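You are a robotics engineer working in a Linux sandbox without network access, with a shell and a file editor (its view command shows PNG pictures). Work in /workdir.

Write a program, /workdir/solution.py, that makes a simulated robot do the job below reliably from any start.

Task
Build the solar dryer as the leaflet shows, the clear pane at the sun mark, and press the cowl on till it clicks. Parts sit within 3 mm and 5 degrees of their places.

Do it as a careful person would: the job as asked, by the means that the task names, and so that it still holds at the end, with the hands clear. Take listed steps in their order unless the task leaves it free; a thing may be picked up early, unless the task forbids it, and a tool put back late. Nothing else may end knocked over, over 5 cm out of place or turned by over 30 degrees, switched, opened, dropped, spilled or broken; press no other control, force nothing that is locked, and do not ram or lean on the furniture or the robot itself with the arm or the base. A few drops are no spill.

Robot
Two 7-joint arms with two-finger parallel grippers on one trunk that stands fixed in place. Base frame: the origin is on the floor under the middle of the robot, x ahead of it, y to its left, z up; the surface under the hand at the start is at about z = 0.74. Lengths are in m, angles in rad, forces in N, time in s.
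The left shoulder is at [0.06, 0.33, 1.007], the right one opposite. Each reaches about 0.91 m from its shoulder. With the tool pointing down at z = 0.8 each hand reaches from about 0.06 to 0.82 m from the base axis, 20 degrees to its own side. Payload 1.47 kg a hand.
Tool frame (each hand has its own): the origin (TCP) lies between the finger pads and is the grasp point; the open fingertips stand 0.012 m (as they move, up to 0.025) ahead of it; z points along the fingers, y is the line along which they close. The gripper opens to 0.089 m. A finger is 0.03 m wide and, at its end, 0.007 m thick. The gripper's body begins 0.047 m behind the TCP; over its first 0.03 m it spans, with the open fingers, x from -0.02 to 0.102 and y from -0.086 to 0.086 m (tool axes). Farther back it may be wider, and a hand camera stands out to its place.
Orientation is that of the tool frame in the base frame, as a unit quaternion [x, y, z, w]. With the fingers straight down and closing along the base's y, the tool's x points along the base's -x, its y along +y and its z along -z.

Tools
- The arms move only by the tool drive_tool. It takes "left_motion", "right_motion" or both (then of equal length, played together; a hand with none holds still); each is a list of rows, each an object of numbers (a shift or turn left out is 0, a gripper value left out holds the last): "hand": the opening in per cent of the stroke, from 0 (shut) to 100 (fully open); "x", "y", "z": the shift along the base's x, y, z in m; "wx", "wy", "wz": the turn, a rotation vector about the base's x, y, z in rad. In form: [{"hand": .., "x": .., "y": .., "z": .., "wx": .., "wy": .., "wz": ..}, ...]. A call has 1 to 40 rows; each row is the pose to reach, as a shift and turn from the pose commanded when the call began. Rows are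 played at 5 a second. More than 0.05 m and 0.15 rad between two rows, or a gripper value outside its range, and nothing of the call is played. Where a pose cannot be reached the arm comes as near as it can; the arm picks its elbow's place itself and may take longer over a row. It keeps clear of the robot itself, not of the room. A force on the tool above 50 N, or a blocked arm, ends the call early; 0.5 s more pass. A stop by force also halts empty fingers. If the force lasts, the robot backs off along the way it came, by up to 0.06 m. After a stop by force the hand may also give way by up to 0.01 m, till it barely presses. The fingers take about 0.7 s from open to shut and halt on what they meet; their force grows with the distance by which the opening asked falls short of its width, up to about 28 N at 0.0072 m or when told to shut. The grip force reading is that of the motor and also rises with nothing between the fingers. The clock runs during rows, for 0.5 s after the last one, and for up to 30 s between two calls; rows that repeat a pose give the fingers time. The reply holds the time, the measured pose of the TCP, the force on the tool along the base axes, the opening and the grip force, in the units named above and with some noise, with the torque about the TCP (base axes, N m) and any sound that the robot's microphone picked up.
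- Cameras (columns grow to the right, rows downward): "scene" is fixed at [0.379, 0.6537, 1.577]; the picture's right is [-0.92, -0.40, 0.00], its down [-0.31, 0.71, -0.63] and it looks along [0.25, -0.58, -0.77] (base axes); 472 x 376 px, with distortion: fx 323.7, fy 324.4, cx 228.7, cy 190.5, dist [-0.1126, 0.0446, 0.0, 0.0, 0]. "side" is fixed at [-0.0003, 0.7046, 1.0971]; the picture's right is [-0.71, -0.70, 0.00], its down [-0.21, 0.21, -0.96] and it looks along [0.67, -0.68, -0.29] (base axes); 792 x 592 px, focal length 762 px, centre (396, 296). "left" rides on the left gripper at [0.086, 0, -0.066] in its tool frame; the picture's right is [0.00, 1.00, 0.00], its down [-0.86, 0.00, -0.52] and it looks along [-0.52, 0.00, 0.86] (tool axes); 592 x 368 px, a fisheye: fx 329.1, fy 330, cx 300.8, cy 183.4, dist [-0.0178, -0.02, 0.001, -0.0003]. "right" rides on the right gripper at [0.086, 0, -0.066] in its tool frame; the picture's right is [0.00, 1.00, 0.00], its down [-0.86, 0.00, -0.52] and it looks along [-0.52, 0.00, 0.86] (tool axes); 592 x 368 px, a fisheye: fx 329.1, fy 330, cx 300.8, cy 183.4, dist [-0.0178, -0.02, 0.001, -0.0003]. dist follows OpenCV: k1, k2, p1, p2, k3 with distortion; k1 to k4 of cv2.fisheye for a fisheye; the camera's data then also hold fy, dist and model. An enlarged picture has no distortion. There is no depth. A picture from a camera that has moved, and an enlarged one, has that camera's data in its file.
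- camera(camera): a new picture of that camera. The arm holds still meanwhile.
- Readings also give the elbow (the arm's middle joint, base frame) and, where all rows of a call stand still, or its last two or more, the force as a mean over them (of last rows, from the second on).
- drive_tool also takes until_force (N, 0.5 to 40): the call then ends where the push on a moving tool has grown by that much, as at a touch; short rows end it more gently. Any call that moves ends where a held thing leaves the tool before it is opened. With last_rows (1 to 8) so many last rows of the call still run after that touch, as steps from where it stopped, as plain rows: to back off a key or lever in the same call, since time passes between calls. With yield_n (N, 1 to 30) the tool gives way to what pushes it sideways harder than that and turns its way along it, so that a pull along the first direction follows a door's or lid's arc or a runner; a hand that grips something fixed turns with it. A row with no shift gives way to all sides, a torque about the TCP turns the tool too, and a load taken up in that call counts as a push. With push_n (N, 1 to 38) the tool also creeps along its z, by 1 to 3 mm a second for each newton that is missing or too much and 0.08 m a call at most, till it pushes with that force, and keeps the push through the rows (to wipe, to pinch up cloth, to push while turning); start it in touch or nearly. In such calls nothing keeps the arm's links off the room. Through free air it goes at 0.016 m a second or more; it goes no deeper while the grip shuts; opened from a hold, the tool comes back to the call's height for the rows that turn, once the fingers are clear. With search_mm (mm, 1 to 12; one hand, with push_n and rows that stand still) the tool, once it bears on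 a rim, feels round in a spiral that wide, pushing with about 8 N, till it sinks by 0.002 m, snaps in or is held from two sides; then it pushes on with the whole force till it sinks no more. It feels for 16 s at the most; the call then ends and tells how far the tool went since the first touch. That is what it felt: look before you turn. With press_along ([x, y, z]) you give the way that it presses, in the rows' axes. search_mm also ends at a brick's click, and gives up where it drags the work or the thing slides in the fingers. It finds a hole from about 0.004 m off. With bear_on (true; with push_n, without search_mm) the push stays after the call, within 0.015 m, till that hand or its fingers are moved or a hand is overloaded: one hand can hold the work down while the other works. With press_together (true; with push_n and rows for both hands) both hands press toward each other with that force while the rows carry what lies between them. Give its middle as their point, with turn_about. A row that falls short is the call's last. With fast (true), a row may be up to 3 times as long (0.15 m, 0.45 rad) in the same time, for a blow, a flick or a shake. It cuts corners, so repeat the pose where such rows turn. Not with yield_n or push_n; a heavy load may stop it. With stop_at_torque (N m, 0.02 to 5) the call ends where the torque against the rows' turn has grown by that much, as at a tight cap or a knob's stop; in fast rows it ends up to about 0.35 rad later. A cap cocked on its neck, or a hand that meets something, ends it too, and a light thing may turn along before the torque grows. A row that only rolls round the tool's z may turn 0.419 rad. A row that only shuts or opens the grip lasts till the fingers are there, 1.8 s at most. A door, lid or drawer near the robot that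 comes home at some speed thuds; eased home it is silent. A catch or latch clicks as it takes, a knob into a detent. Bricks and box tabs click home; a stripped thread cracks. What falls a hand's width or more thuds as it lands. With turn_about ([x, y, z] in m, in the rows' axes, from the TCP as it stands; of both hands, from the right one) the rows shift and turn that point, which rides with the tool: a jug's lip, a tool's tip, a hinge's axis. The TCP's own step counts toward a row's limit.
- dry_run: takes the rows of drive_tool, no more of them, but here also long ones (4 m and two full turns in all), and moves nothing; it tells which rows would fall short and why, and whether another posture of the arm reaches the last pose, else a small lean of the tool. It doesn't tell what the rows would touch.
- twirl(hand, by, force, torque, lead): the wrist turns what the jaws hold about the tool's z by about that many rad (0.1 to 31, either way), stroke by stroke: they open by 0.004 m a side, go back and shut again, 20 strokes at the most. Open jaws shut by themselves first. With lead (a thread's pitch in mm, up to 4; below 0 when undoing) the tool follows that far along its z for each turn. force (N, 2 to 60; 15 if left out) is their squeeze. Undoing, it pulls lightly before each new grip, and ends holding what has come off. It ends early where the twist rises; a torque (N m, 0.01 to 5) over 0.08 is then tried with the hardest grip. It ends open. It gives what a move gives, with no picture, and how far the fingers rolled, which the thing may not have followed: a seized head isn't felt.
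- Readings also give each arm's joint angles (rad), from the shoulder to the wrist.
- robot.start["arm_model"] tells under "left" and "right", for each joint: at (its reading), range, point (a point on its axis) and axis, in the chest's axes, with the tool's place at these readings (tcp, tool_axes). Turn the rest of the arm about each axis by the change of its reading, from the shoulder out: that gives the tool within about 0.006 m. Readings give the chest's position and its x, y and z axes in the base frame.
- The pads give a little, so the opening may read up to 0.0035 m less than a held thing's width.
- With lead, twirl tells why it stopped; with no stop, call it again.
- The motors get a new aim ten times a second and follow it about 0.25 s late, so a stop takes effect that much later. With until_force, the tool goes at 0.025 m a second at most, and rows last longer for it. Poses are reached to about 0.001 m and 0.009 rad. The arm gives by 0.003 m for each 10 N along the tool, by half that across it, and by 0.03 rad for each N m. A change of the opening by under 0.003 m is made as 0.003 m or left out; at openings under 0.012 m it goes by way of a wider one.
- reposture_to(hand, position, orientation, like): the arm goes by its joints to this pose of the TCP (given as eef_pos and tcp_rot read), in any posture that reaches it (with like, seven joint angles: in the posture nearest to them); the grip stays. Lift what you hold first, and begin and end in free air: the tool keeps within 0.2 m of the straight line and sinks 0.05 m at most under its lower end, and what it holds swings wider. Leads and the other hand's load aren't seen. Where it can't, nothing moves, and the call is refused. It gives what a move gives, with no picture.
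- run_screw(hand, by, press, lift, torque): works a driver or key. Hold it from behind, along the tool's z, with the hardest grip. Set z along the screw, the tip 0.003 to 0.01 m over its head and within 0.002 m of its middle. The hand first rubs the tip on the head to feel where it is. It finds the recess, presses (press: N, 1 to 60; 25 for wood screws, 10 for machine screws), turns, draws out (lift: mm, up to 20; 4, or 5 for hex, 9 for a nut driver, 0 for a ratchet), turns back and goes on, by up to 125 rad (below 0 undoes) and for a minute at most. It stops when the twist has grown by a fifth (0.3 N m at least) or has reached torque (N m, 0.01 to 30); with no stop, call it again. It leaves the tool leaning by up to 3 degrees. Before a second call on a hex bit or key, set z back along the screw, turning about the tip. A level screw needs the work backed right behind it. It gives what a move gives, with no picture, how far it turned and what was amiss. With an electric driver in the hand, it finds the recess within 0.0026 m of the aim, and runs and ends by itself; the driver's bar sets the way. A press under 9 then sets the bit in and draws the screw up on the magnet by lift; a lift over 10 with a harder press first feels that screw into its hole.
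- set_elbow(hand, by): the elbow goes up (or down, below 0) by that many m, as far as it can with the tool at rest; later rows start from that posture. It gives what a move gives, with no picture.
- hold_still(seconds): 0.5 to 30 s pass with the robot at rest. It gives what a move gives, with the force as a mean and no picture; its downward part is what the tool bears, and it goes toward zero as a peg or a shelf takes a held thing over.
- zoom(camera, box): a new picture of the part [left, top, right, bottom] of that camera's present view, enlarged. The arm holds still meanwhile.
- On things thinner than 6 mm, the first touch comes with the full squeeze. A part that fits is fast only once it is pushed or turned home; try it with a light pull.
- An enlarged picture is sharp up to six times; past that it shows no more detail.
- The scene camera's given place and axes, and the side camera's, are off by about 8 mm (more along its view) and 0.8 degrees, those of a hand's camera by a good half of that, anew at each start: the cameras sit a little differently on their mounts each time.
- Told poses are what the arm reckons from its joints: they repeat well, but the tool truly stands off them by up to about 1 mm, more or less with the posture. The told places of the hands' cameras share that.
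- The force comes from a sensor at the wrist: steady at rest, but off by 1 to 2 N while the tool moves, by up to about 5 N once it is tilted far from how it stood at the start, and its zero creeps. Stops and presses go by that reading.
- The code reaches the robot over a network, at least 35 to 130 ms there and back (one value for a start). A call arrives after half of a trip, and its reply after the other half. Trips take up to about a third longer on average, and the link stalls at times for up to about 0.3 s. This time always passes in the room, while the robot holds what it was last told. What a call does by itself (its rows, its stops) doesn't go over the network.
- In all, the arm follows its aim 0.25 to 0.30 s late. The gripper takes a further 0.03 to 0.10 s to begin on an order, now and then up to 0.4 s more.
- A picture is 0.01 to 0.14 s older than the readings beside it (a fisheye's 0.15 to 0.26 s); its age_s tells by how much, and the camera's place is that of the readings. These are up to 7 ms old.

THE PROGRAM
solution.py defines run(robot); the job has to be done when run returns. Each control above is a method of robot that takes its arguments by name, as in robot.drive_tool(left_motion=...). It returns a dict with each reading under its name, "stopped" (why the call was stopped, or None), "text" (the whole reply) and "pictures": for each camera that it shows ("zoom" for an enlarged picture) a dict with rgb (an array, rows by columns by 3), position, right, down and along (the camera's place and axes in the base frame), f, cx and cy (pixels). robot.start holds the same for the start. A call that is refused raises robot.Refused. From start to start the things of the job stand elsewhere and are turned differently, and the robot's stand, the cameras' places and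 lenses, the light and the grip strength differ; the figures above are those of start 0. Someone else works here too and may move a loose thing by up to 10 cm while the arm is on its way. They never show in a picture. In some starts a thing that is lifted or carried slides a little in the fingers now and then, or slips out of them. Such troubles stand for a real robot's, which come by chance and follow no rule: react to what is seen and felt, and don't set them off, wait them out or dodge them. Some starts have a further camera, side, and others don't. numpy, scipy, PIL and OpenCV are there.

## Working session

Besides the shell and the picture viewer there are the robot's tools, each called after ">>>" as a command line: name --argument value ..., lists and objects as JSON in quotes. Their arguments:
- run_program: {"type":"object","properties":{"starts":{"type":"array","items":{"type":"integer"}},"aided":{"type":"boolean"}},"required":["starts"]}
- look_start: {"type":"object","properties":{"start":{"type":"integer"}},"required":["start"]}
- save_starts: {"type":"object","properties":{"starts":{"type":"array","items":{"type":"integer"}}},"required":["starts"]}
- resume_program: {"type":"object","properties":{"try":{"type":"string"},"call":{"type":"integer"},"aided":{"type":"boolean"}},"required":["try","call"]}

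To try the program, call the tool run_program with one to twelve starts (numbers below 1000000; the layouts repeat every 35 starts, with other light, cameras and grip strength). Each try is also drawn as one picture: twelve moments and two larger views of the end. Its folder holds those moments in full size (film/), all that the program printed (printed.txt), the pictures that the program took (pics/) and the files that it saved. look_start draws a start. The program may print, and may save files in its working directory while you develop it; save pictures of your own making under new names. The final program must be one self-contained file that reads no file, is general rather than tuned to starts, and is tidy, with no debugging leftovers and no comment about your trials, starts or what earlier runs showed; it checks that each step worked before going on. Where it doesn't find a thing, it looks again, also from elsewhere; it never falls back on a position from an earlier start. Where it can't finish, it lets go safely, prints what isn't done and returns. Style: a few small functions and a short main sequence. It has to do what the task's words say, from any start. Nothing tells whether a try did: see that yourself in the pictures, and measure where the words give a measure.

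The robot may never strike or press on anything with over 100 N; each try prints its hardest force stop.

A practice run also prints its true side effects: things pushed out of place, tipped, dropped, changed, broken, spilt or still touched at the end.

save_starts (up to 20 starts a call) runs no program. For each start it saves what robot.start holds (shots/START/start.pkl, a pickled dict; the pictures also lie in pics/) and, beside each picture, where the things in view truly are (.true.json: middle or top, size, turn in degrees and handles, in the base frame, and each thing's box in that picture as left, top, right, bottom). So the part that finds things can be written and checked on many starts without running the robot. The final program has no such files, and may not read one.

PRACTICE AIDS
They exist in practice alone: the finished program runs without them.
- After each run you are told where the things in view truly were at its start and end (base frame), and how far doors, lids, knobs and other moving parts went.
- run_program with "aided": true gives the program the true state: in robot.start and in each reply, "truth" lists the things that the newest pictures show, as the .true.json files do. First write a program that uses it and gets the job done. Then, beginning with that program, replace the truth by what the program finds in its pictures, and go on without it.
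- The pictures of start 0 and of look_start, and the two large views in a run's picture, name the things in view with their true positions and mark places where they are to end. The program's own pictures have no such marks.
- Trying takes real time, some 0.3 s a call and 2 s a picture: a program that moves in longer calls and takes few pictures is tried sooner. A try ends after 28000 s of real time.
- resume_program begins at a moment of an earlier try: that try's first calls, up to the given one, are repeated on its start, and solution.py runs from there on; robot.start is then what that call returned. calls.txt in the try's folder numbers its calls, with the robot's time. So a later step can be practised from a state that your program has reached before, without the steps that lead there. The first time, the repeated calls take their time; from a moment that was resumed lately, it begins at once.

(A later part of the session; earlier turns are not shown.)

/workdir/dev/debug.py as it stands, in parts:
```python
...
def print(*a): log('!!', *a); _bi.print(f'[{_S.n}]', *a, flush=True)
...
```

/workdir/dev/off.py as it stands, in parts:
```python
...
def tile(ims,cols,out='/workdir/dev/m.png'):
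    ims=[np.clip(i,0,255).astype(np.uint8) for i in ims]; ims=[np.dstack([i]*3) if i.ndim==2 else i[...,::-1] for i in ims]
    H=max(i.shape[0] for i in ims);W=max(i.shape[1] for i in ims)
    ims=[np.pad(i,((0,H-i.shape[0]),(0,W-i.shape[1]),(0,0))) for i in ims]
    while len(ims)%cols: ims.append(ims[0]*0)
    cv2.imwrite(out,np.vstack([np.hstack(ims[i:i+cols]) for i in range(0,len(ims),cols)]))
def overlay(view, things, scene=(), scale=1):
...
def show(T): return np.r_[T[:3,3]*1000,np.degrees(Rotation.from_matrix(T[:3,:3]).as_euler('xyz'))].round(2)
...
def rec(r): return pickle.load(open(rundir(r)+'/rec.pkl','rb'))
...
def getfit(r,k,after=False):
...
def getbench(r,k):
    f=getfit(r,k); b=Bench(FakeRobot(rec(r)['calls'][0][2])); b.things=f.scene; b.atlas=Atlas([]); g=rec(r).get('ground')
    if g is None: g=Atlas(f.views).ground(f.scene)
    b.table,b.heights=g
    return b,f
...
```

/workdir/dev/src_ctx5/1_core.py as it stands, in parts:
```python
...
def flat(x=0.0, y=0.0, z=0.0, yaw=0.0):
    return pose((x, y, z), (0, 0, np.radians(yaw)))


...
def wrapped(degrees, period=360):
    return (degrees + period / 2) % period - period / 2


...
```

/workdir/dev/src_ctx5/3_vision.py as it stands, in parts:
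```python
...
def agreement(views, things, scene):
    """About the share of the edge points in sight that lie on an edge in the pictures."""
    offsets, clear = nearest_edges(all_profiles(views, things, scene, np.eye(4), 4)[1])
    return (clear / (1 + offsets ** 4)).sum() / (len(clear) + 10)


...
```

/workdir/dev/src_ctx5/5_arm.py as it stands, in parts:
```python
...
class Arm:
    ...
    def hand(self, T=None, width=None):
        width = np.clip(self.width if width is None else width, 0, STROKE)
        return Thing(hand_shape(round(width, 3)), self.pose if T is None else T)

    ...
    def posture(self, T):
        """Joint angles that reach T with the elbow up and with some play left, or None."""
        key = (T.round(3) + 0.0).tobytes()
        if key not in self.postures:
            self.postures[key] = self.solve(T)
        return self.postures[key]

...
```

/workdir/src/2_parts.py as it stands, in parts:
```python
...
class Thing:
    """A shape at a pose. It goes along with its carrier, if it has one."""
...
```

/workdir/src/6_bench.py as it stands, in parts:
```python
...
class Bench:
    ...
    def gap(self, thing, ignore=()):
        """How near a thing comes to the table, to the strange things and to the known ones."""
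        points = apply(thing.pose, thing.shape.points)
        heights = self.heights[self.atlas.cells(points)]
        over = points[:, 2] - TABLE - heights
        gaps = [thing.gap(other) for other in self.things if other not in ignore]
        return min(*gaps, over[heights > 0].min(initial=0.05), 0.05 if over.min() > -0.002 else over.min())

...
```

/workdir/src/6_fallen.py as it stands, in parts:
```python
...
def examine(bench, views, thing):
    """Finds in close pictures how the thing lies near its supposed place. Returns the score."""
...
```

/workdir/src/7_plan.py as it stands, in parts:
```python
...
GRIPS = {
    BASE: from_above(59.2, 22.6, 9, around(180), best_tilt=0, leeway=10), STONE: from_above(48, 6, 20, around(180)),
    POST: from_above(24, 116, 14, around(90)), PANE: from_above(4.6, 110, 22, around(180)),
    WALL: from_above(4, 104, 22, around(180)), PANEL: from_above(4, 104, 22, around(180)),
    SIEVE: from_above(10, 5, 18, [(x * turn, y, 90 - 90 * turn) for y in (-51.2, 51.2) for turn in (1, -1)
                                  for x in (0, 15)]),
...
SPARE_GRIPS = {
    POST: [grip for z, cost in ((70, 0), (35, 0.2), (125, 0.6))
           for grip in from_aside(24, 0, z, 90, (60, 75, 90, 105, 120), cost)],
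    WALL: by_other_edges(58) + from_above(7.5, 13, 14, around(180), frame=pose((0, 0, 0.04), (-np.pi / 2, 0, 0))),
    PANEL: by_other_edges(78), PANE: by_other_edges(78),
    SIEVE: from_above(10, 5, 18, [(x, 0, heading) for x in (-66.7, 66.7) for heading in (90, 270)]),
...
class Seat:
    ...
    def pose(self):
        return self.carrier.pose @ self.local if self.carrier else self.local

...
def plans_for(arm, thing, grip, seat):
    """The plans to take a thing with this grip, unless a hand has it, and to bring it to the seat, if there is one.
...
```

```bash
cd /workdir && cat dev/l.sh; dev/l.sh 021_start17 555 680 | cut -c1-190
```

```text
#!/bin/bash
# usage: l.sh run [from-call] [to-call] : compact log
d=$(ls -d /workdir/runs/*$1 | tail -1)
awk -v a=${2:-0} -v b=${3:-99999} '{n=substr($1,2)+0; if ($1 !~ /^\[/ || (n>=a && n<=b)) print}' $d/log.txt | cut -c1-150 | sed 's/  */ /g; s/-0\.0\b/0/g; s/ 0\.0\b/ 0/g'
[560 1020s] TEXT heard: snap
[562 1024s] PRESS True
[563 1027s] MOUNT thermometer
[563 1027s] plan thermometer None
[563 1027s] plan None right cost 0.60 pick [ 873. -384. 799.] hd 15 tilt 34 put [ 873. -384. 799.] hd 15
[567 1033s] fit#305 thermometer + r 0.69 d= -2.1 2.0 0 0 0 0
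[567 1033s] fit#306 thermometer + r 0.69 d= 0 0 0 0 0 0
[567 1033s] plan thermometer None
[567 1033s] plan thermometer None
[567 1033s] plan None right cost 0.44 pick [ 871. -382. 799.] hd 15 tilt 34 put [ 871. -382. 799.] hd 15
[570 1038s] fit#307 thermometer + r 0.71 d= -0.4 -0.2 0 0 0 0
[570 1038s] fit#308 thermometer + r 0.71 d= 0 0 0 0 0 0
[572 1044s] took, width 0.0372
[573 1046s] meet left seat False cost 0.00 519.2 34.9 1161.9 47.2 67.8 -38.7 grip -15.5 0 -2.9 0 -60.0 180.0
[575 1049s] REFUSED reposture_to it found no way there; nothing moved
[575 1049s] !! Trying again: the hands did not meet.
[576 1050s] plan place right cost 0.29 pick [ 871. -382. 960.] hd 15 tilt 34 put [ 870. -383. 799.] hd 15
[576 1050s] way [ 870 -383 834] [ 870 -383 834] [ 870 -383 834] [ 870 -383 834]
[587 1069s] fit#309 base + l 0.57 d= -0.5 0.5 0 0 0 0
[587 1069s] fit#310 base + l 0.57 d= 0 0 0 0 0 0
[587 1069s] MOUNT thermometer
[587 1069s] plan thermometer None
[587 1069s] plan None right cost 0.58 pick [ 870. -383. 799.] hd 15 tilt 34 put [ 870. -383. 799.] hd 15
[590 1076s] fit#311 thermometer + r 0.00 d= 0 0 0 0 0 0
[590 1076s] fit#312 thermometer + r 0.00 d= 0 0 0 0 0 0
[591 1076s] spot thermometer 0.17 853.9 -434.0 740.0 0 0 1.5 moved 60
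[592 1076s] fit#316 thermometer + r 0.19 d= 2.1 -1.6 0 0 0 2.1
[592 1076s] fit#317 thermometer + r 0.18 d= 0 -0.2 0 0 0 0.3
[613 1121s] fit#324.. best thermometer 0.37 d= 20.0 2.9 63.5 168.0 36.7 -23.0
[613 1121s] examine#324 thermometer 0.37 from [ 840. -441. 763.] to [ 838. -439. 759.] lean 90
[613 1121s] FOUND thermometer True [ 854. -440. 759.] lean 90 yaw -95 truth [ 853. -440. 759.] tilt 90 yaw -95.0
[613 1121s] plan thermometer None
[613 1121s] plan thermometer None
[613 1121s] plan None None
[613 1121s] !! Trying again: the thermometer is out of reach.
[616 1140s] fit#368 base + l 0.57 d= 0.2 -0.1 0 0 0 0
[616 1140s] fit#369 base + l 0.57 d= 0 0 0 0 0 0
[636 1174s] fit#376.. best thermometer 0.30 d= -2.1 23.4 7.4 -30.5 -36.2 144.4
[636 1174s] examine#376 thermometer 0.30 from [ 839. -442. 763.] to [ 841. -439. 760.] lean 104
[636 1174s] FOUND thermometer True [ 856. -440. 764.] lean 104 yaw 71 truth [ 853. -440. 759.] tilt 90 yaw -95.0
[636 1174s] MOUNT thermometer
[636 1174s] plan thermometer None
[636 1174s] plan None None
[636 1174s] !! Trying again: the thermometer is out of reach.
[639 1194s] fit#420 base + l 0.58 d= 0 0 0 0 0 0
[639 1194s] fit#421 base + l 0.58 d= 0 0 0 0 0 0
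[659 1232s] fit#428.. best thermometer 0.30 d= 35.1 -14.5 17.7 58.6 51.3 -134.9
[659 1232s] examine#428 thermometer 0.30 from [ 847. -434. 759.] to [ 841. -439. 759.] lean 89
[659 1232s] FOUND thermometer True [ 825. -438. 759.] lean 89 yaw -95 truth [ 853. -440. 759.] tilt 90 yaw -95.0
[659 1232s] MOUNT thermometer
[659 1232s] plan thermometer None
[659 1232s] plan None right cost 0.72 pick [ 802. -437. 774.] hd -9 tilt 32 put [ 802. -437. 774.] hd -9
[661 1247s] fit#472 thermometer + r 0.61 d= 0.2 -1.2 0 0 0 0
[661 1247s] fit#473 thermometer + r 0.61 d= 1.6 -0.1 0 0 0 -0.2
[661 1247s] plan thermometer None
[661 1247s] plan thermometer None
[661 1247s] plan None right cost 0.58 pick [ 802. -437. 774.] hd -9 tilt 32 put [ 802. -437. 774.] hd -9
[664 1253s] fit#474 thermometer + r 0.63 d= -0.4 -2.0 0 0 0 0.3
[664 1253s] fit#475 thermometer + r 0.61 d= -0.1 0 0 0 0 0.2
[669 1263s] !! Trying again: the thermometer was not gripped.
[674 1272s] fit#476 base + l 0.57 d= 0 0.3 0 0 0 0
[674 1272s] fit#477 base + l 0.57 d= 0 0 0 0 0 0
```

```bash
cd /workdir && dev/l.sh 021_start19 330 425 | cut -c1-170; echo ....; dev/l.sh 021_start19 555 575 | cut -c1-170;  echo ....; dev/l.sh 021_start19 755 830 | cut -c1-170
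```

```text
[330 569s] IN left runner wall True rel goal -0.4 0.9 1.0 0 -0.3 -0.3 F [0.1 0.6 0. ] calls 7
[335 573s] fit#185 base + lr 0.39 d= -0.4 -0.3 0 0 0 -0.1
[335 573s] fit#186 base + l 0.70 d= 0.1 0.3 -0.2 0.2 -0.1 0
[335 573s] fit#187 base + r 0.68 d= 2.2 -1.0 -1.4 -0.1 -0.1 0.1
[335 573s] fit#188 runner wall lr 0.58 d= 0 -0.3 -0.3 0 0 0.1
[335 573s] SEATED left runner wall True -0.8 0.9 0.7 0 -0.3 -0.2
[336 579s] MOUNT black panel
[336 579s] plan black panel left cost 0.43 pick [697. 267. 878.] hd -6 tilt 10 put [585. 3. 894.] hd -90
[339 583s] fit#189 rack + l 0.57 d= -0.5 4.0 0 0 0 0.2
[339 583s] fit#190 black panel l 0.55 d= -0.1 -2.3 0 -1.0 0 0.1
[339 583s] plan black panel left cost 0.22 pick [697. 271. 878.] hd -6 tilt 10 put [585. 3. 894.] hd -90
[342 587s] fit#191 rack + l 0.62 d= 0.1 0 0 0 0 -0.2
[342 587s] fit#192 black panel l 0.84 d= 0.1 1.1 0 0.5 0 0
[344 592s] took, width 0.004
[346 596s] drawn load 0.50
[346 596s] way [697 272 928] [698 257 928] [ 698 257 1074] [ 701 138 1074] [ 701 138 1074] [ 585 4 1074]
[352 607s] lookout 14 351.8 0.8 1039.8 180.0 -67.0 0
[356 612s] fit#193 base + lr 0.46 d= 0 -1.5 0 0 0 -0.1
[356 612s] fit#194 base + l 0.65 d= 0.1 0.6 -0.9 0.1 -0.1 0.1
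[356 612s] fit#195 base + r 0.56 d= 0.3 -0.4 0 0.2 0 -0.1
[356 612s] fit#196 post lr 0.46 d= -0.1 0 0 0 0 0
[356 612s] fit#197 post lr 0.60 d= -0.1 0 0 0 0 0
[356 612s] fit#198.. best black panel 0.80 d= 0 -0.4 0.6 -0.1 -0.1 0
[360 627s] IN black panel True rel goal -0.3 0.7 1.4 0 0 0.2 F [-0.3 -0.1 0.7] calls 4
[365 631s] fit#202 base + lr 0.42 d= -0.2 0.2 0 0 0 0
[365 631s] fit#203 base + l 0.64 d= 0.5 0.1 -0.5 0 -0.2 0
[365 631s] fit#204 base + r 0.56 d= -0.1 -0.4 -0.5 0.2 0.1 0
[365 631s] fit#205 black panel lr 0.63 d= 0 -0.1 -1.1 0 0 -0.2
[365 631s] SEATED black panel True 0 1.2 0.4 0 0 -0.1
[366 637s] MOUNT lower sieve
[366 637s] plan upper sieve right cost 0.33 pick [489. 265. 775.] hd 6 tilt 18 put [469. -5. 884.] hd 90
[366 637s] plan upper sieve left cost 0.25 pick [ 473. -200. 771.] hd -99 tilt 0 put [469. 1. 881.] hd -90
[366 637s] plan lower sieve left cost 1.04 pick [ 473. -197. 773.] hd -99 tilt 10 put [469. 4. 838.] hd -90
[369 645s] fit#206 sieve + l 0.80 d= -0.6 0.3 0 0 0 0
[369 645s] plan lower sieve left cost 0.89 pick [ 473. -197. 773.] hd -99 tilt 10 put [469. 4. 838.] hd -90
[372 651s] fit#207 sieve + l 0.75 d= 0.9 -0.1 0 0 0 0
[374 656s] took, width 0.01
[375 658s] way [ 473 -196 814] [ 454 -216 814] [ 454 -216 814] [ 441 -196 814] [ 441 -196 988] [315 4 988]
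[382 671s] lookout 8 413.8 -164.8 993.5 -180.0 29.0 -100.0
[386 676s] fit#208 base + lr 0.28 d= 0.5 -0.3 0 0 0 0
[386 676s] !! Trying again: the dryer is not where it was.
[388 682s] plan place left cost 0.83 pick [315. 4. 843.] hd -90 tilt 10 put [ 473. -196. 773.] hd -99
[388 682s] way [315 4 988] [ 441 -196 988] [ 441 -196 814] [ 454 -216 814] [ 454 -216 814] [ 473 -196 814]
[403 707s] fit#209 base + r 0.51 d= 0.4 0.4 0 0 0 0
[403 707s] fit#210 base + r 0.51 d= -0.1 0 0 0 0 0
[403 707s] MOUNT lower sieve
[403 707s] plan lower sieve left cost 1.04 pick [ 473. -196. 773.] hd -99 tilt 10 put [469. 2. 839.] hd -90
[406 716s] fit#211 sieve + l 0.76 d= -1.0 -0.7 0 0 0 0
[406 716s] plan lower sieve left cost 0.89 pick [ 474. -197. 773.] hd -99 tilt 10 put [469. 2. 839.] hd -90
[409 722s] fit#212 sieve + l 0.74 d= 0.6 -0.2 0 0 0 0
[411 727s] took, width 0.01
[412 729s] way [ 474 -197 813] [ 454 -217 813] [ 454 -217 813] [ 442 -197 813] [ 442 -197 988] [315 3 988]
[419 742s] lookout 8 413.7 -165.9 994.3 -180.0 29.0 -100.0
[423 747s] fit#213 base + lr 0.27 d= 1.9 -1.3 0 0 0 0.2
[423 747s] !! Trying again: the dryer is not where it was.
[425 753s] plan place left cost 0.83 pick [315. 3. 844.] hd -90 tilt 10 put [ 474. -197. 773.] hd -99
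[425 753s] way [315 3 988] [ 442 -197 988] [ 442 -197 813] [ 454 -217 813] [ 454 -217 813] [ 474 -197 813]
....
[557 1005s] fit#232 sieve + l 0.75 d= 0.3 0.3 0 0 0 0.1
[559 1010s] took, width 0.01
[560 1012s] way [ 477 -199 813] [ 456 -218 813] [ 456 -218 813] [ 443 -198 813] [ 443 -198 988] [315 3 988]
[567 1025s] lookout 8 413.9 -166.0 994.0 -180.0 29.0 -100.0
[571 1030s] fit#233 base + lr 0.30 d= 1.9 -0.9 0 0 0 0
[571 1030s] fit#234 base + l 0.55 d= -2.1 1.2 -0.4 0.2 -0.2 -0.1
[571 1030s] fit#235 base + r 0.47 d= 1.8 -0.5 -1.0 -0.1 0 0
[571 1030s] fit#236 post lr 0.54 d= -0.1 0 0 0 0 0
[571 1030s] fit#237 post lr 0.52 d= 0 0.4 0 0 0 -0.1
[571 1030s] fit#238 post lr 0.40 d= 0.1 0 0 0 0 0
[571 1030s] fit#239 post lr 0.40 d= 0 -0.1 0 0 0 0
[571 1030s] fit#240.. best sieve 0.74 d= 0.2 -0.2 -0.6 0.2 0.1 -0.1
....
[755 1355s] TEXT heard: snap
[757 1358s] PRESS True
[758 1362s] MOUNT thermometer
[758 1362s] plan thermometer right cost 0.95 pick [ 473. -337. 795.] hd -15 tilt 0 put [491. -59. 936.] hd -105
[761 1367s] fit#326 thermometer + r 0.64 d= 1.0 0.3 0 0 0 0
[761 1367s] fit#327 thermometer + r 0.75 d= 0 0 0 0 0 -1.4
[761 1367s] plan thermometer right cost 1.00 pick [ 474. -336. 795.] hd -51 tilt 0 put [491. -59. 936.] hd -90
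[763 1371s] fit#328 thermometer + r 0.67 d= -0.1 -0.7 0 0 0 -0.1
[763 1371s] fit#329 thermometer + r 0.67 d= 0 0 0 0 0 0
[763 1371s] plan thermometer right cost 0.85 pick [ 473. -337. 795.] hd -51 tilt 0 put [491. -59. 936.] hd -90
[766 1375s] fit#330 thermometer + r 0.81 d= -0.4 0.4 0 0 0 0
[766 1375s] fit#331 thermometer + r 0.81 d= 0 0 0 0 0 0
[768 1381s] took, width 0.038
[769 1383s] way [ 473 -336 893] [ 542 -197 893] [ 542 -197 893] [ 525 -151 893] [ 525 -151 995] [491 -58 995]
[775 1392s] lookout 20 421.7 117.3 1056.7 180.0 29.0 120.0
[779 1397s] fit#332 base + rl 0.29 d= 0.8 -0.3 0 0 0 0
[779 1397s] !! Trying again: the dryer is not where it was.
[781 1404s] plan place right cost 0.11 pick [491. -58. 979.] hd -90 tilt 1 put [ 473. -336. 795.] hd -51
[781 1404s] way [491 -58 995] [ 525 -151 995] [ 525 -151 893] [ 542 -197 893] [ 542 -197 893] [ 473 -336 893]
[797 1429s] fit#333 base + l 0.40 d= -0.8 0.6 0 0 0 -0.1
[797 1429s] fit#334 base + l 0.40 d= 0 0 0 0 0 0
[798 1429s] spot base 0.26 521.3 2.6 740.0 0 0 -89.9 moved 1
[799 1429s] fit#338 base + l 0.37 d= -0.2 -0.3 0 0 0 -0.2
[799 1429s] fit#339 base + l 0.37 d= 0 0 0 0 0 0
[799 1429s] MOUNT thermometer
[799 1429s] plan thermometer right cost 1.00 pick [ 473. -336. 795.] hd -51 tilt 0 put [491. -59. 936.] hd -90
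[802 1439s] fit#340 thermometer + r 0.09 d= 2.0 -2.9 0 0 0 0.2
[802 1439s] fit#341 thermometer + r 0.09 d= 0 -0.1 0 0 0 0.3
[803 1439s] spot thermometer 0.11 494.3 -336.8 740.0 0 0 -50.2 moved 21
[804 1439s] fit#345 thermometer + r 0.23 d= 2.8 -2.7 0 0 0 -0.9
[804 1439s] fit#346 thermometer + r 0.23 d= 0 0 0 0 0 -0.4
[825 1479s] fit#353.. best thermometer 0.30 d= -8.1 -10.1 72.6 -165.9 -3.4 -23.2
[825 1479s] examine#353 thermometer 0.30 from [ 504. -323. 757.] to [ 506. -321. 760.] lean 92
[825 1479s] FOUND thermometer True [ 522. -320. 761.] lean 92 yaw -87 truth [ 492. -321. 759.] tilt 90 yaw -86.0
[825 1479s] plan thermometer None
[825 1479s] plan thermometer None
[825 1479s] plan None None
[825 1479s] !! Trying again: the thermometer is out of reach.
[828 1497s] fit#397 base + l 0.38 d= 0.2 -0.1 0 0 0 0
[828 1497s] fit#398 base + l 0.38 d= 0 0 0 0 0 0
[829 1497s] spot base 0.27 521.3 2.4 740.0 0 0 -90.1 moved 0
[830 1497s] fit#402 base + l 0.38 d= -0.2 -0.5 0 0 0 0
[830 1497s] fit#403 base + l 0.38 d= 0 0 0 0 0 0
```

```bash
cd /workdir && cat dev/c.py; python dev/c.py 021_start19 766 794 | cut -c1-200; grep calibrate runs/021*/log.txt | cut -c1-150
```

```text
# usage: c.py run from to : calls with readings
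import pickle,glob,sys,numpy as np
np.set_printoptions(precision=1,suppress=True,linewidth=200)
d=pickle.load(open(sorted(glob.glob(f'/workdir/runs/*{sys.argv[1]}'))[-1]+'/rec.pkl','rb'))['calls']
for i in range(int(sys.argv[2]),min(len(d),int(sys.argv[3])+1)):
    n,k,r=d[i]
    if isinstance(r,str) or 't' not in r: print(i,n,k.get('camera',''),r if isinstance(r,str) else ''); continue
    s=k.get('hand') or ('left' if 'left_motion' in k else 'right'); rows=k.get(s+'_motion')
    c=''
    if rows: e=rows[-1]; c=f"{len(rows)}r d={np.array([e.get(a,0) for a in 'xyz'])*1000} w={np.degrees([e.get(a,0) for a in('wx','wy','wz')])} "+(f"h={e['hand']:.0f} " if 'hand' in e else '')+' '.join(f'{a}={b}' for a,b in k.items() if 'motion' not in a)
    print(i,f"{r['t']:.0f}s",n[:5],s[0],c,'->',np.array(r[s+'_eef_pos'])*1000,'F',np.array(r[s+'_contact_force']),'T',(np.array(r[s+'_torque'])*100).round(),f"w {r[s+'_width']*1000:.1f}",'STOP' if r['stopped'] else '', r['text'] if len(sys.argv)>4 else '')
766 zoom right 
767 1379s drive r 13r d=[  0.1   0.5 -60. ] w=[ 0.  0. -0.] until_force=7 -> [ 473.  -336.3  794.7] F [-0.4  0.7 -0.5] T [-11.  -6.   0.] w 58.0  
768 1381s drive r 5r d=[0. 0. 0.] w=[0. 0. 0.] h=0  -> [ 472.9 -336.3  794.9] F [-0.4  0.6 -0.6] T [-9. -5.  0.] w 38.0  
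769 1383s drive r 5r d=[ 0.  0. 20.] w=[0. 0. 0.]  -> [ 472.6 -336.2  815.2] F [-0.1  0.8 -0.6] T [-12.  -4.  -1.] w 38.0  
770 1384s drive r 3r d=[ 0.  0. 78.] w=[0. 0. 0.]  -> [ 472.4 -335.8  892.8] F [-0.4  0.8 -0.5] T [-12.  -6.   0.] w 38.0  
771 1386s drive r 6r d=[ 69.1 138.8   0. ] w=[ -0.2  -0.  -19.3]  -> [ 541.7 -196.9  892.2] F [-0.5  0.6 -0.7] T [-9. -8.  0.] w 38.0  
772 1387s drive r 2r d=[-17.   46.3   0. ] w=[-0.1  0.  -6.4]  -> [ 525.  -150.9  892.8] F [-0.6  0.5 -0.9] T [-8. -9.  0.] w 38.0  
773 1389s drive r 4r d=[  0.    0.  102.4] w=[0. 0. 0.]  -> [ 524.5 -151.1  994.5] F [-0.7  0.5 -0.8] T [ -8. -10.   0.] w 38.0  
774 1390s drive r 4r d=[-33.9  92.5   0. ] w=[ -0.2   0.1 -12.9]  -> [491.  -59.  995.3] F [-0.4  0.5 -0.9] T [-8. -6.  0.] w 38.0  
775 1392s drive r 4r d=[  0.    0.  -16.5] w=[-0.  0. -0.] until_force=6 -> [490.9 -58.8 978.8] F [-0.2  0.7 -0.9] T [-10.  -4.   0.] w 38.0  
776 1396s repos l  -> [ 421.7  116.7 1056.1] F [0.3 0.5 1.7] T [ 3. 11. -3.] w 88.8  
777 1397s hold_ r  -> [490.9 -58.6 979.1] F [-0.2  0.8 -0.9] T [-12.  -4.   0.] w 38.0  
778 zoom right 
779 zoom left 
780 1403s repos l  -> [ 350.3  520.  1150. ] F [-0.4  0.9  0.1] T [-13.  -4.  -4.] w 88.8  
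781 1404s hold_ r  -> [491.2 -58.5 978.8] F [-0.5  0.6 -1. ] T [-9. -7.  0.] w 38.0  
782 1405s drive r 1r d=[ 0.   0.  16.6] w=[0. 0. 0.]  -> [490.9 -58.7 994.7] F [-0.5  0.5 -1.3] T [-8. -7.  0.] w 38.0  
783 1407s drive r 4r d=[ 33.9 -92.5   0. ] w=[ 0.2 -0.1 12.9]  -> [ 524.9 -152.1  994.7] F [-0.7  0.6 -1.2] T [-11. -11.   1.] w 38.0  
784 1408s drive r 4r d=[   0.     0.  -102.4] w=[0. 0. 0.]  -> [ 525.3 -151.   893.2] F [-0.7  0.4 -0.7] T [ -7. -11.   1.] w 38.0  
785 1409s drive r 2r d=[ 17.  -46.3   0. ] w=[ 0.1 -0.   6.4]  -> [ 542.1 -197.3  892.5] F [-0.6  0.5 -0.8] T [-9. -8.  0.] w 38.0  
786 1411s drive r 6r d=[ -69.1 -138.8    0. ] w=[ 0.2  0.  19.3]  -> [ 472.5 -336.4  892.6] F [-0.8  0.7 -0.7] T [-11. -11.   0.] w 38.0  
787 1412s drive r 2r d=[  0.   0. -33.] w=[0. 0. 0.]  -> [ 472.9 -336.2  860.1] F [-0.5  0.5 -0.9] T [-7. -7.  0.] w 38.0  
788 1415s drive r 11r d=[  0.   0. -50.] w=[0. 0. 0.] until_force=6 -> [ 473.  -336.1  809.6] F [-0.3  0.7 -0.8] T [-10.  -5.   1.] w 38.0  
789 1418s drive r 21r d=[  0.   0. -40.] w=[0. 0. 0.] until_force=4 -> [ 473.6 -336.3  794.6] F [-0.5  0.4 -0.4] T [-5. -5.  0.] w 38.0 STOP 
790 1419s drive r 3r d=[0. 0. 0.] w=[0. 0. 0.] h=56  -> [ 473.6 -336.3  794.6] F [-0.4  0.3 -0.4] T [-4. -6.  0.] w 49.6  
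791 1420s drive r 5r d=[ 0.  0. 40.] w=[0. 0. 0.]  -> [ 473.2 -336.3  835.1] F [-0.5  0.4 -0.9] T [-7. -7. -1.] w 49.6  
792 1422s drive r 2r d=[ 0.  0. 70.] w=[0. 0. 0.]  -> [ 472.2 -336.   904.2] F [-0.8  0.3 -0.9] T [ -4. -11.  -1.] w 49.6  
793 1422s drive r 2r d=[ 0.   0.  75.4] w=[0. 0. 0.]  -> [ 472.3 -336.1  980. ] F [-0.4  0.5 -0.9] T [-8. -6.  0.] w 49.6  
794 1424s drive r 3r d=[0. 0. 0.] w=[0. 0. 0.] h=100  -> [ 472.6 -336.2  980.1] F [-0.5  0.4 -0.9] T [-6. -7.  0.] w 88.4  
runs/021_start13/log.txt:[28 42s] calibrate left True -1.7 -1.9 5.9 -0.0 0.2 0.1 | base 618.1 -4.5 740.0 -0.0 -0.0 -89.9
runs/021_start13/log.txt:[41 62s] calibrate right True 2.4 -0.1 -1.9 0.1 -0.3 -0.1 | base 616.7 -4.7 740.0 -0.0 -0.0 -90.1
runs/021_start14/log.txt:[28 41s] calibrate left True 3.0 6.0 -0.8 0.2 0.1 0.4 | base 656.8 -10.8 740.0 -0.0 0.0 -85.4
runs/021_start14/log.txt:[41 60s] calibrate right True -3.4 2.1 -6.0 -0.4 0.0 0.1 | base 656.2 -9.8 740.0 -0.0 0.0 -85.3
runs/021_start15/log.txt:[28 43s] calibrate left True -0.1 -0.9 4.7 0.4 0.1 -0.4 | base 607.7 -51.2 740.0 -0.0 0.0 -88.1
runs/021_start15/log.txt:[41 61s] calibrate right True -1.4 2.7 -0.0 0.4 0.7 0.1 | base 608.2 -51.6 740.0 -0.0 0.0 -88.2
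runs/021_start16/log.txt:[26 40s] calibrate left True 2.2 0.4 1.0 0.4 -0.2 0.2 | base 484.5 -157.3 740.0 0.0 -0.0 -178.5
runs/021_start16/log.txt:[39 60s] calibrate right True -4.2 -0.1 1.0 -0.3 -0.5 0.4 | base 486.5 -159.1 740.0 0.0 -0.0 -178.5
runs/021_start17/log.txt:[28 47s] calibrate left True -1.4 -0.3 -0.1 0.4 -0.1 0.1 | base 705.2 -7.6 740.0 -0.0 -0.0 -92.1
runs/021_start17/log.txt:[41 68s] calibrate right True 4.9 -1.1 -9.2 -0.0 0.0 0.0 | base 705.2 -7.3 740.0 -0.0 -0.0 -92.1
runs/021_start18/log.txt:[28 43s] calibrate left True 0.9 -5.1 -3.0 0.3 -0.3 0.1 | base 689.2 -57.1 740.0 -0.0 0.0 -80.1
runs/021_start18/log.txt:[41 62s] calibrate right True -1.1 -2.9 -1.3 -0.2 -0.1 0.3 | base 688.6 -57.3 740.0 -0.0 0.0 -79.9
runs/021_start19/log.txt:[28 42s] calibrate left True -0.5 -2.0 -7.3 0.4 0.3 0.7 | base 663.3 4.4 740.0 -0.0 -0.0 -88.4
runs/021_start19/log.txt:[41 62s] calibrate right True -1.7 -1.7 -3.4 0.3 0.2 0.1 | base 663.5 3.1 740.0 -0.0 -0.0 -88.4
runs/021_start4/log.txt:[28 42s] calibrate left True 4.3 6.7 7.3 0.6 -0.2 -0.1 | base 556.6 -0.2 740.0 0.0 -0.0 -84.9
runs/021_start4/log.txt:[41 61s] calibrate right True 2.8 -1.4 -10.1 0.3 0.2 0.2 | base 557.1 -0.5 740.0 0.0 -0.0 -84.8
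```

```bash
cd /workdir && cat > /tmp/d3.py <<'E'
exec(open('/workdir/dev/off.py').read())
b,f=getbench('021_start19',353); t=f.thing
for arm in b.arms:
    T=arm.home; arm.aim=T
    arm.reply=dict(arm.reply); arm.reply[arm.side+'_eef_pos']=T[:3,3]; arm.reply[arm.side+'_tcp_rot']=Rotation.from_matrix(T[:3,:3]).as_quat(); arm.reply[arm.side+'_joint angles']=arm.posture(T)
s=examine(b,f.views,t); print(s,show(t.pose),t.middle)
plans=[p for arm in b.arms for g in GRIPS[t.shape]+SPARE_GRIPS[t.shape] for p in plans_for(arm,t,g,None) if p.cost<4]
print(len(plans))
for p in sorted(plans,key=lambda p:p.cost)[:10]:
    print(p.arm.side,round(p.cost,2),show(t.pose@p.grip.pose),[round(b.gap(p.arm.hand(T,w),[t]),3) for T,w,c in p.poses])
ims=[overlay(v,[t],b.things,1) for v in f.views]
tile(ims,3)
E
python /tmp/d3.py
```

```text
0.3046987443482396 [ 542.39 -319.06  760.97   91.72   -0.05  -86.66] [ 0.51 -0.32  0.76]
78
right 0.19 [ 535.87 -319.42  778.66  179.95   -1.72    3.34] [np.float64(-0.068), np.float64(-0.028), np.float64(0.032)]
right 0.19 [ 536.21 -324.93  777.79 -162.05   -1.72    3.34] [np.float64(-0.066), np.float64(-0.035), np.float64(0.022)]
right 0.19 [ 535.57 -313.91  777.78  161.95   -1.72    3.34] [np.float64(-0.062), np.float64(0.008), np.float64(0.05)]
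right 0.25 [ 544.85 -318.9   776.53  179.94   28.28    3.31] [np.float64(-0.074), np.float64(-0.034), np.float64(0.026)]
right 0.28 [ 545.16 -323.67  775.78 -159.83   26.71   13.28] [np.float64(-0.073), np.float64(-0.041), np.float64(0.016)]
right 0.28 [ 544.6  -314.12  775.77  159.72   26.69   -6.64] [np.float64(-0.067), np.float64(0.001), np.float64(0.05)]
right 0.31 [ 536.58 -329.9   775.26 -144.05   -1.72    3.34] [np.float64(-0.074), np.float64(-0.045), np.float64(0.022)]
right 0.31 [ 535.36 -308.93  775.24  143.95   -1.72    3.34] [np.float64(-0.056), np.float64(0.03), np.float64(0.023)]
left 0.39 [ 535.36 -308.93  775.24  143.95   -1.72    3.34] [np.float64(-0.056), np.float64(0.03), np.float64(0.023)]
right 0.39 [ 545.47 -327.98  773.59 -140.65   22.25   21.83] [np.float64(-0.076), np.float64(-0.05), np.float64(0.017)]
```

View /workdir/dev/m.png

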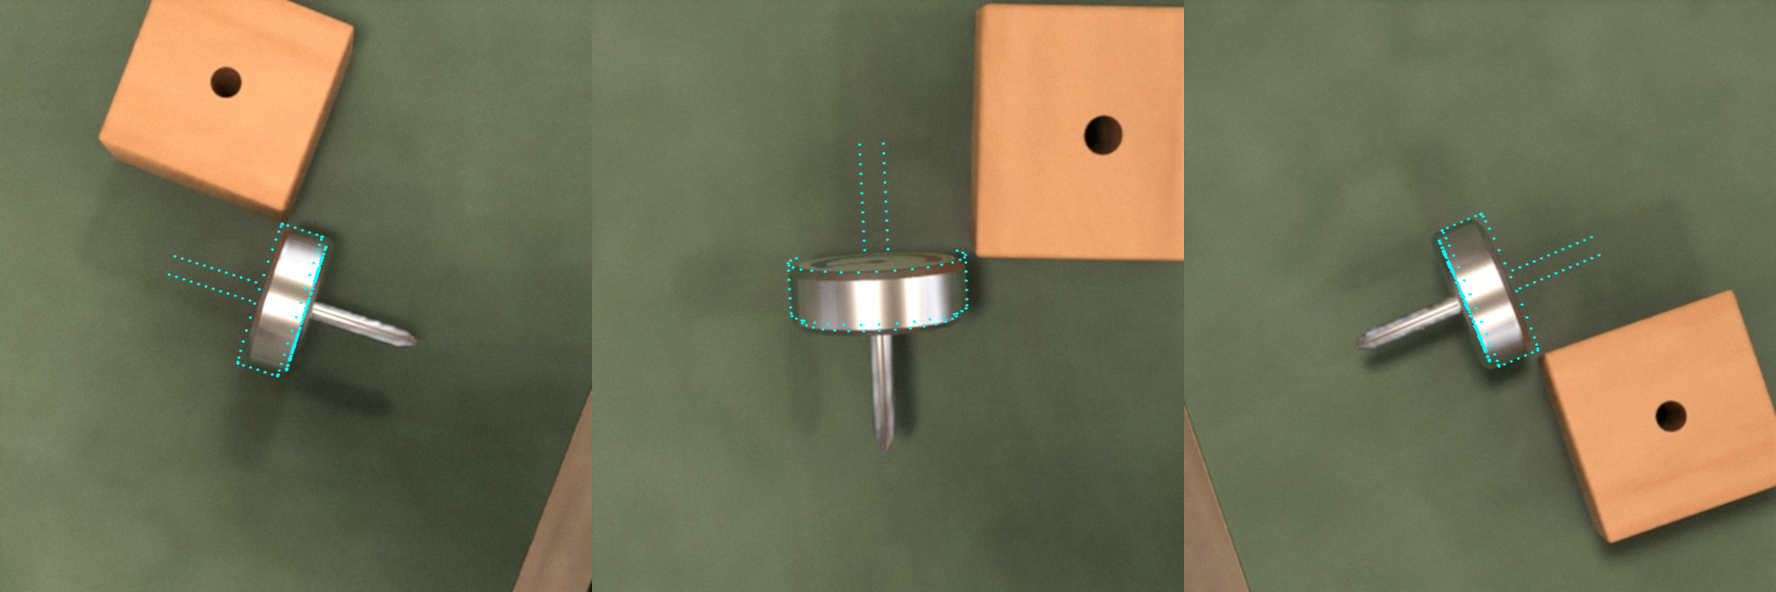

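```bash
cd /workdir && cat dev/v.py; python dev/v.py 2 1 021_start19:332 021_start19:208
```

```text
# usage: v.py cols scale run:fit[a|b] ...
exec(open('/workdir/dev/off.py').read())
ims=[]
for a in sys.argv[3:]:
    r,k=a.split(':'); ims+=fitpics(r,int(k.rstrip('ab')),float(sys.argv[2]),'b' not in k,'a' in k)
tile(ims,int(sys.argv[1]))
```

View /workdir/dev/m.png

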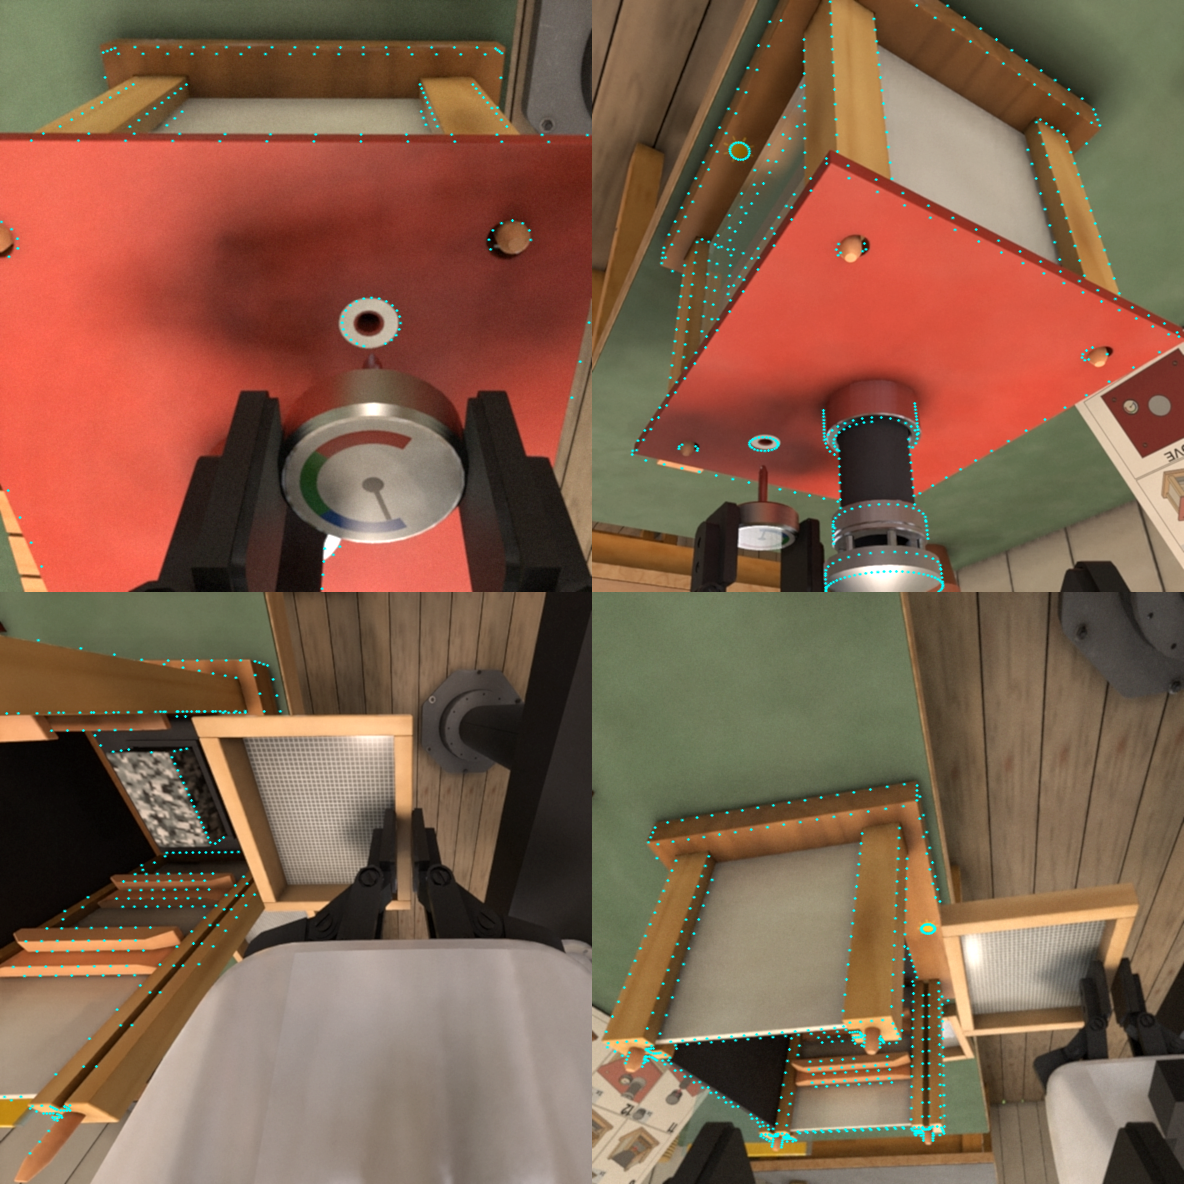

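```bash
cd /workdir && for r in 021_start13 021_start15; do grep -A12 "MOUNT thermometer" runs/$r/log.txt | grep "fit#"; grep "fit#.*thermometer" runs/$r/log.txt | tail -2; done; cat > /tmp/d4.py <<'E'
exec(open('/workdir/dev/off.py').read())
ims=[]
for r in('021_start13','021_start15'):
    F=rec(r)['fits']; seen=set()
    for k,x in enumerate(F):
        ids=tuple(v['n'] for v in x['views'])
        if x['scene'][x['thing']][0]=='thermometer' and len(ids)<3 and ids not in seen and x['n']>100:
            seen.add(ids); f=getfit(r,k,True); t=f.thing; others=[o for o in f.scene if o is not t]
            sc=np.array([agreement(f.views,[Thing(t.shape.marks,t.pose@flat(yaw=5*j))],others) for j in range(72)])
            print(r,k,'s0 %.2f max %.2f at %d min %.2f'%(sc[0],sc.max(),wrapped(5*sc.argmax()),sc.min()), np.roll(sc,12-sc.argmax())[4:21].round(2))
            ims.append(overlay(f.views[0],[t],f.scene,.6))
tile(ims,4)
E
python /tmp/d4.py
```

```text
[611 1065s]     fit#298 thermometer + r 0.64 d= -0.0 0.7 0.0 -0.0 0.0 -0.0
[611 1065s]     fit#299 thermometer + r 0.64 d= 0.0 -0.0 0.0 -0.0 0.0 -0.0
[614 1071s]     fit#300 thermometer + r 0.71 d= -0.2 -0.6 -0.0 -0.0 0.0 -0.0
[614 1071s]     fit#301 thermometer + r 0.70 d= 0.0 -0.0 -0.0 -0.0 0.0 -0.0
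[633 1101s]     fit#302 base + rl 0.43 d= -0.7 0.2 -0.0 0.0 0.0 -0.4
[633 1101s]     fit#303 base + r 0.74 d= 0.3 0.3 -0.2 0.2 -0.0 0.1
[633 1101s]     fit#304 base + l 0.50 d= 0.8 1.4 -1.0 -0.2 -0.1 0.2
[633 1101s]     fit#306.. best thermometer 0.62 d= -0.6 -0.3 0.6 0.1 0.0 0.1
[642 1118s]     fit#313 thermometer  rl 0.62 d= 0.2 -0.2 -0.0 -0.3 -0.3 0.0
[571 980s]     fit#290 thermometer + r 0.71 d= -0.8 0.8 0.0 -0.0 -0.0 -0.0
[571 980s]     fit#291 thermometer + r 0.71 d= 0.0 0.0 0.0 -0.0 -0.0 -0.0
[574 984s]     fit#292 thermometer + r 0.73 d= -0.4 -0.4 0.0 -0.0 -0.0 -0.0
[574 984s]     fit#293 thermometer + r 0.73 d= 0.0 -0.0 0.0 -0.0 -0.0 -0.0
[593 1013s]     fit#294 base + rl 0.48 d= 0.6 0.2 0.0 -0.0 -0.0 0.4
[593 1013s]     fit#295 base + r 0.64 d= 0.1 0.2 0.6 0.1 -0.1 -0.1
[593 1013s]     fit#296 base + l 0.52 d= -0.1 -0.3 -0.5 -0.2 0.1 0.1
[593 1013s]     fit#298.. best thermometer 0.64 d= -0.1 -0.2 0.1 0.1 -0.0 0.0
[605 1029s]     fit#305 thermometer  rl 0.60 d= 0.1 -0.4 -0.0 -0.5 -0.2 0.0
021_start13 298 s0 0.59 max 0.76 at -50 min 0.37 [0.6  0.62 0.64 0.64 0.66 0.69 0.69 0.72 0.76 0.74 0.7  0.7  0.68 0.66 0.65 0.63 0.61]
021_start13 300 s0 0.60 max 0.77 at -50 min 0.37 [0.6  0.63 0.65 0.65 0.66 0.69 0.7  0.71 0.77 0.73 0.7  0.7  0.68 0.65 0.65 0.63 0.62]
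021_start13 306 s0 0.58 max 0.78 at -50 min 0.36 [0.6  0.63 0.64 0.64 0.66 0.69 0.69 0.71 0.78 0.72 0.69 0.67 0.67 0.67 0.64 0.63 0.6 ]
021_start13 313 s0 0.62 max 0.72 at -35 min 0.40 [0.66 0.68 0.69 0.71 0.7  0.7  0.7  0.69 0.72 0.71 0.69 0.68 0.66 0.65 0.63 0.62 0.6 ]
021_start15 290 s0 0.62 max 0.78 at -35 min 0.37 [0.62 0.63 0.64 0.67 0.69 0.7  0.72 0.73 0.78 0.7  0.7  0.68 0.66 0.66 0.64 0.62 0.62]
021_start15 292 s0 0.61 max 0.78 at -35 min 0.37 [0.62 0.63 0.64 0.66 0.69 0.7  0.73 0.73 0.78 0.7  0.7  0.68 0.66 0.66 0.63 0.61 0.61]
021_start15 298 s0 0.61 max 0.76 at -35 min 0.37 [0.61 0.61 0.63 0.66 0.65 0.69 0.71 0.72 0.76 0.7  0.68 0.68 0.65 0.63 0.63 0.61 0.59]
021_start15 305 s0 0.64 max 0.69 at -35 min 0.39 [0.62 0.64 0.65 0.67 0.67 0.67 0.64 0.63 0.69 0.64 0.64 0.65 0.68 0.67 0.66 0.64 0.63]
```

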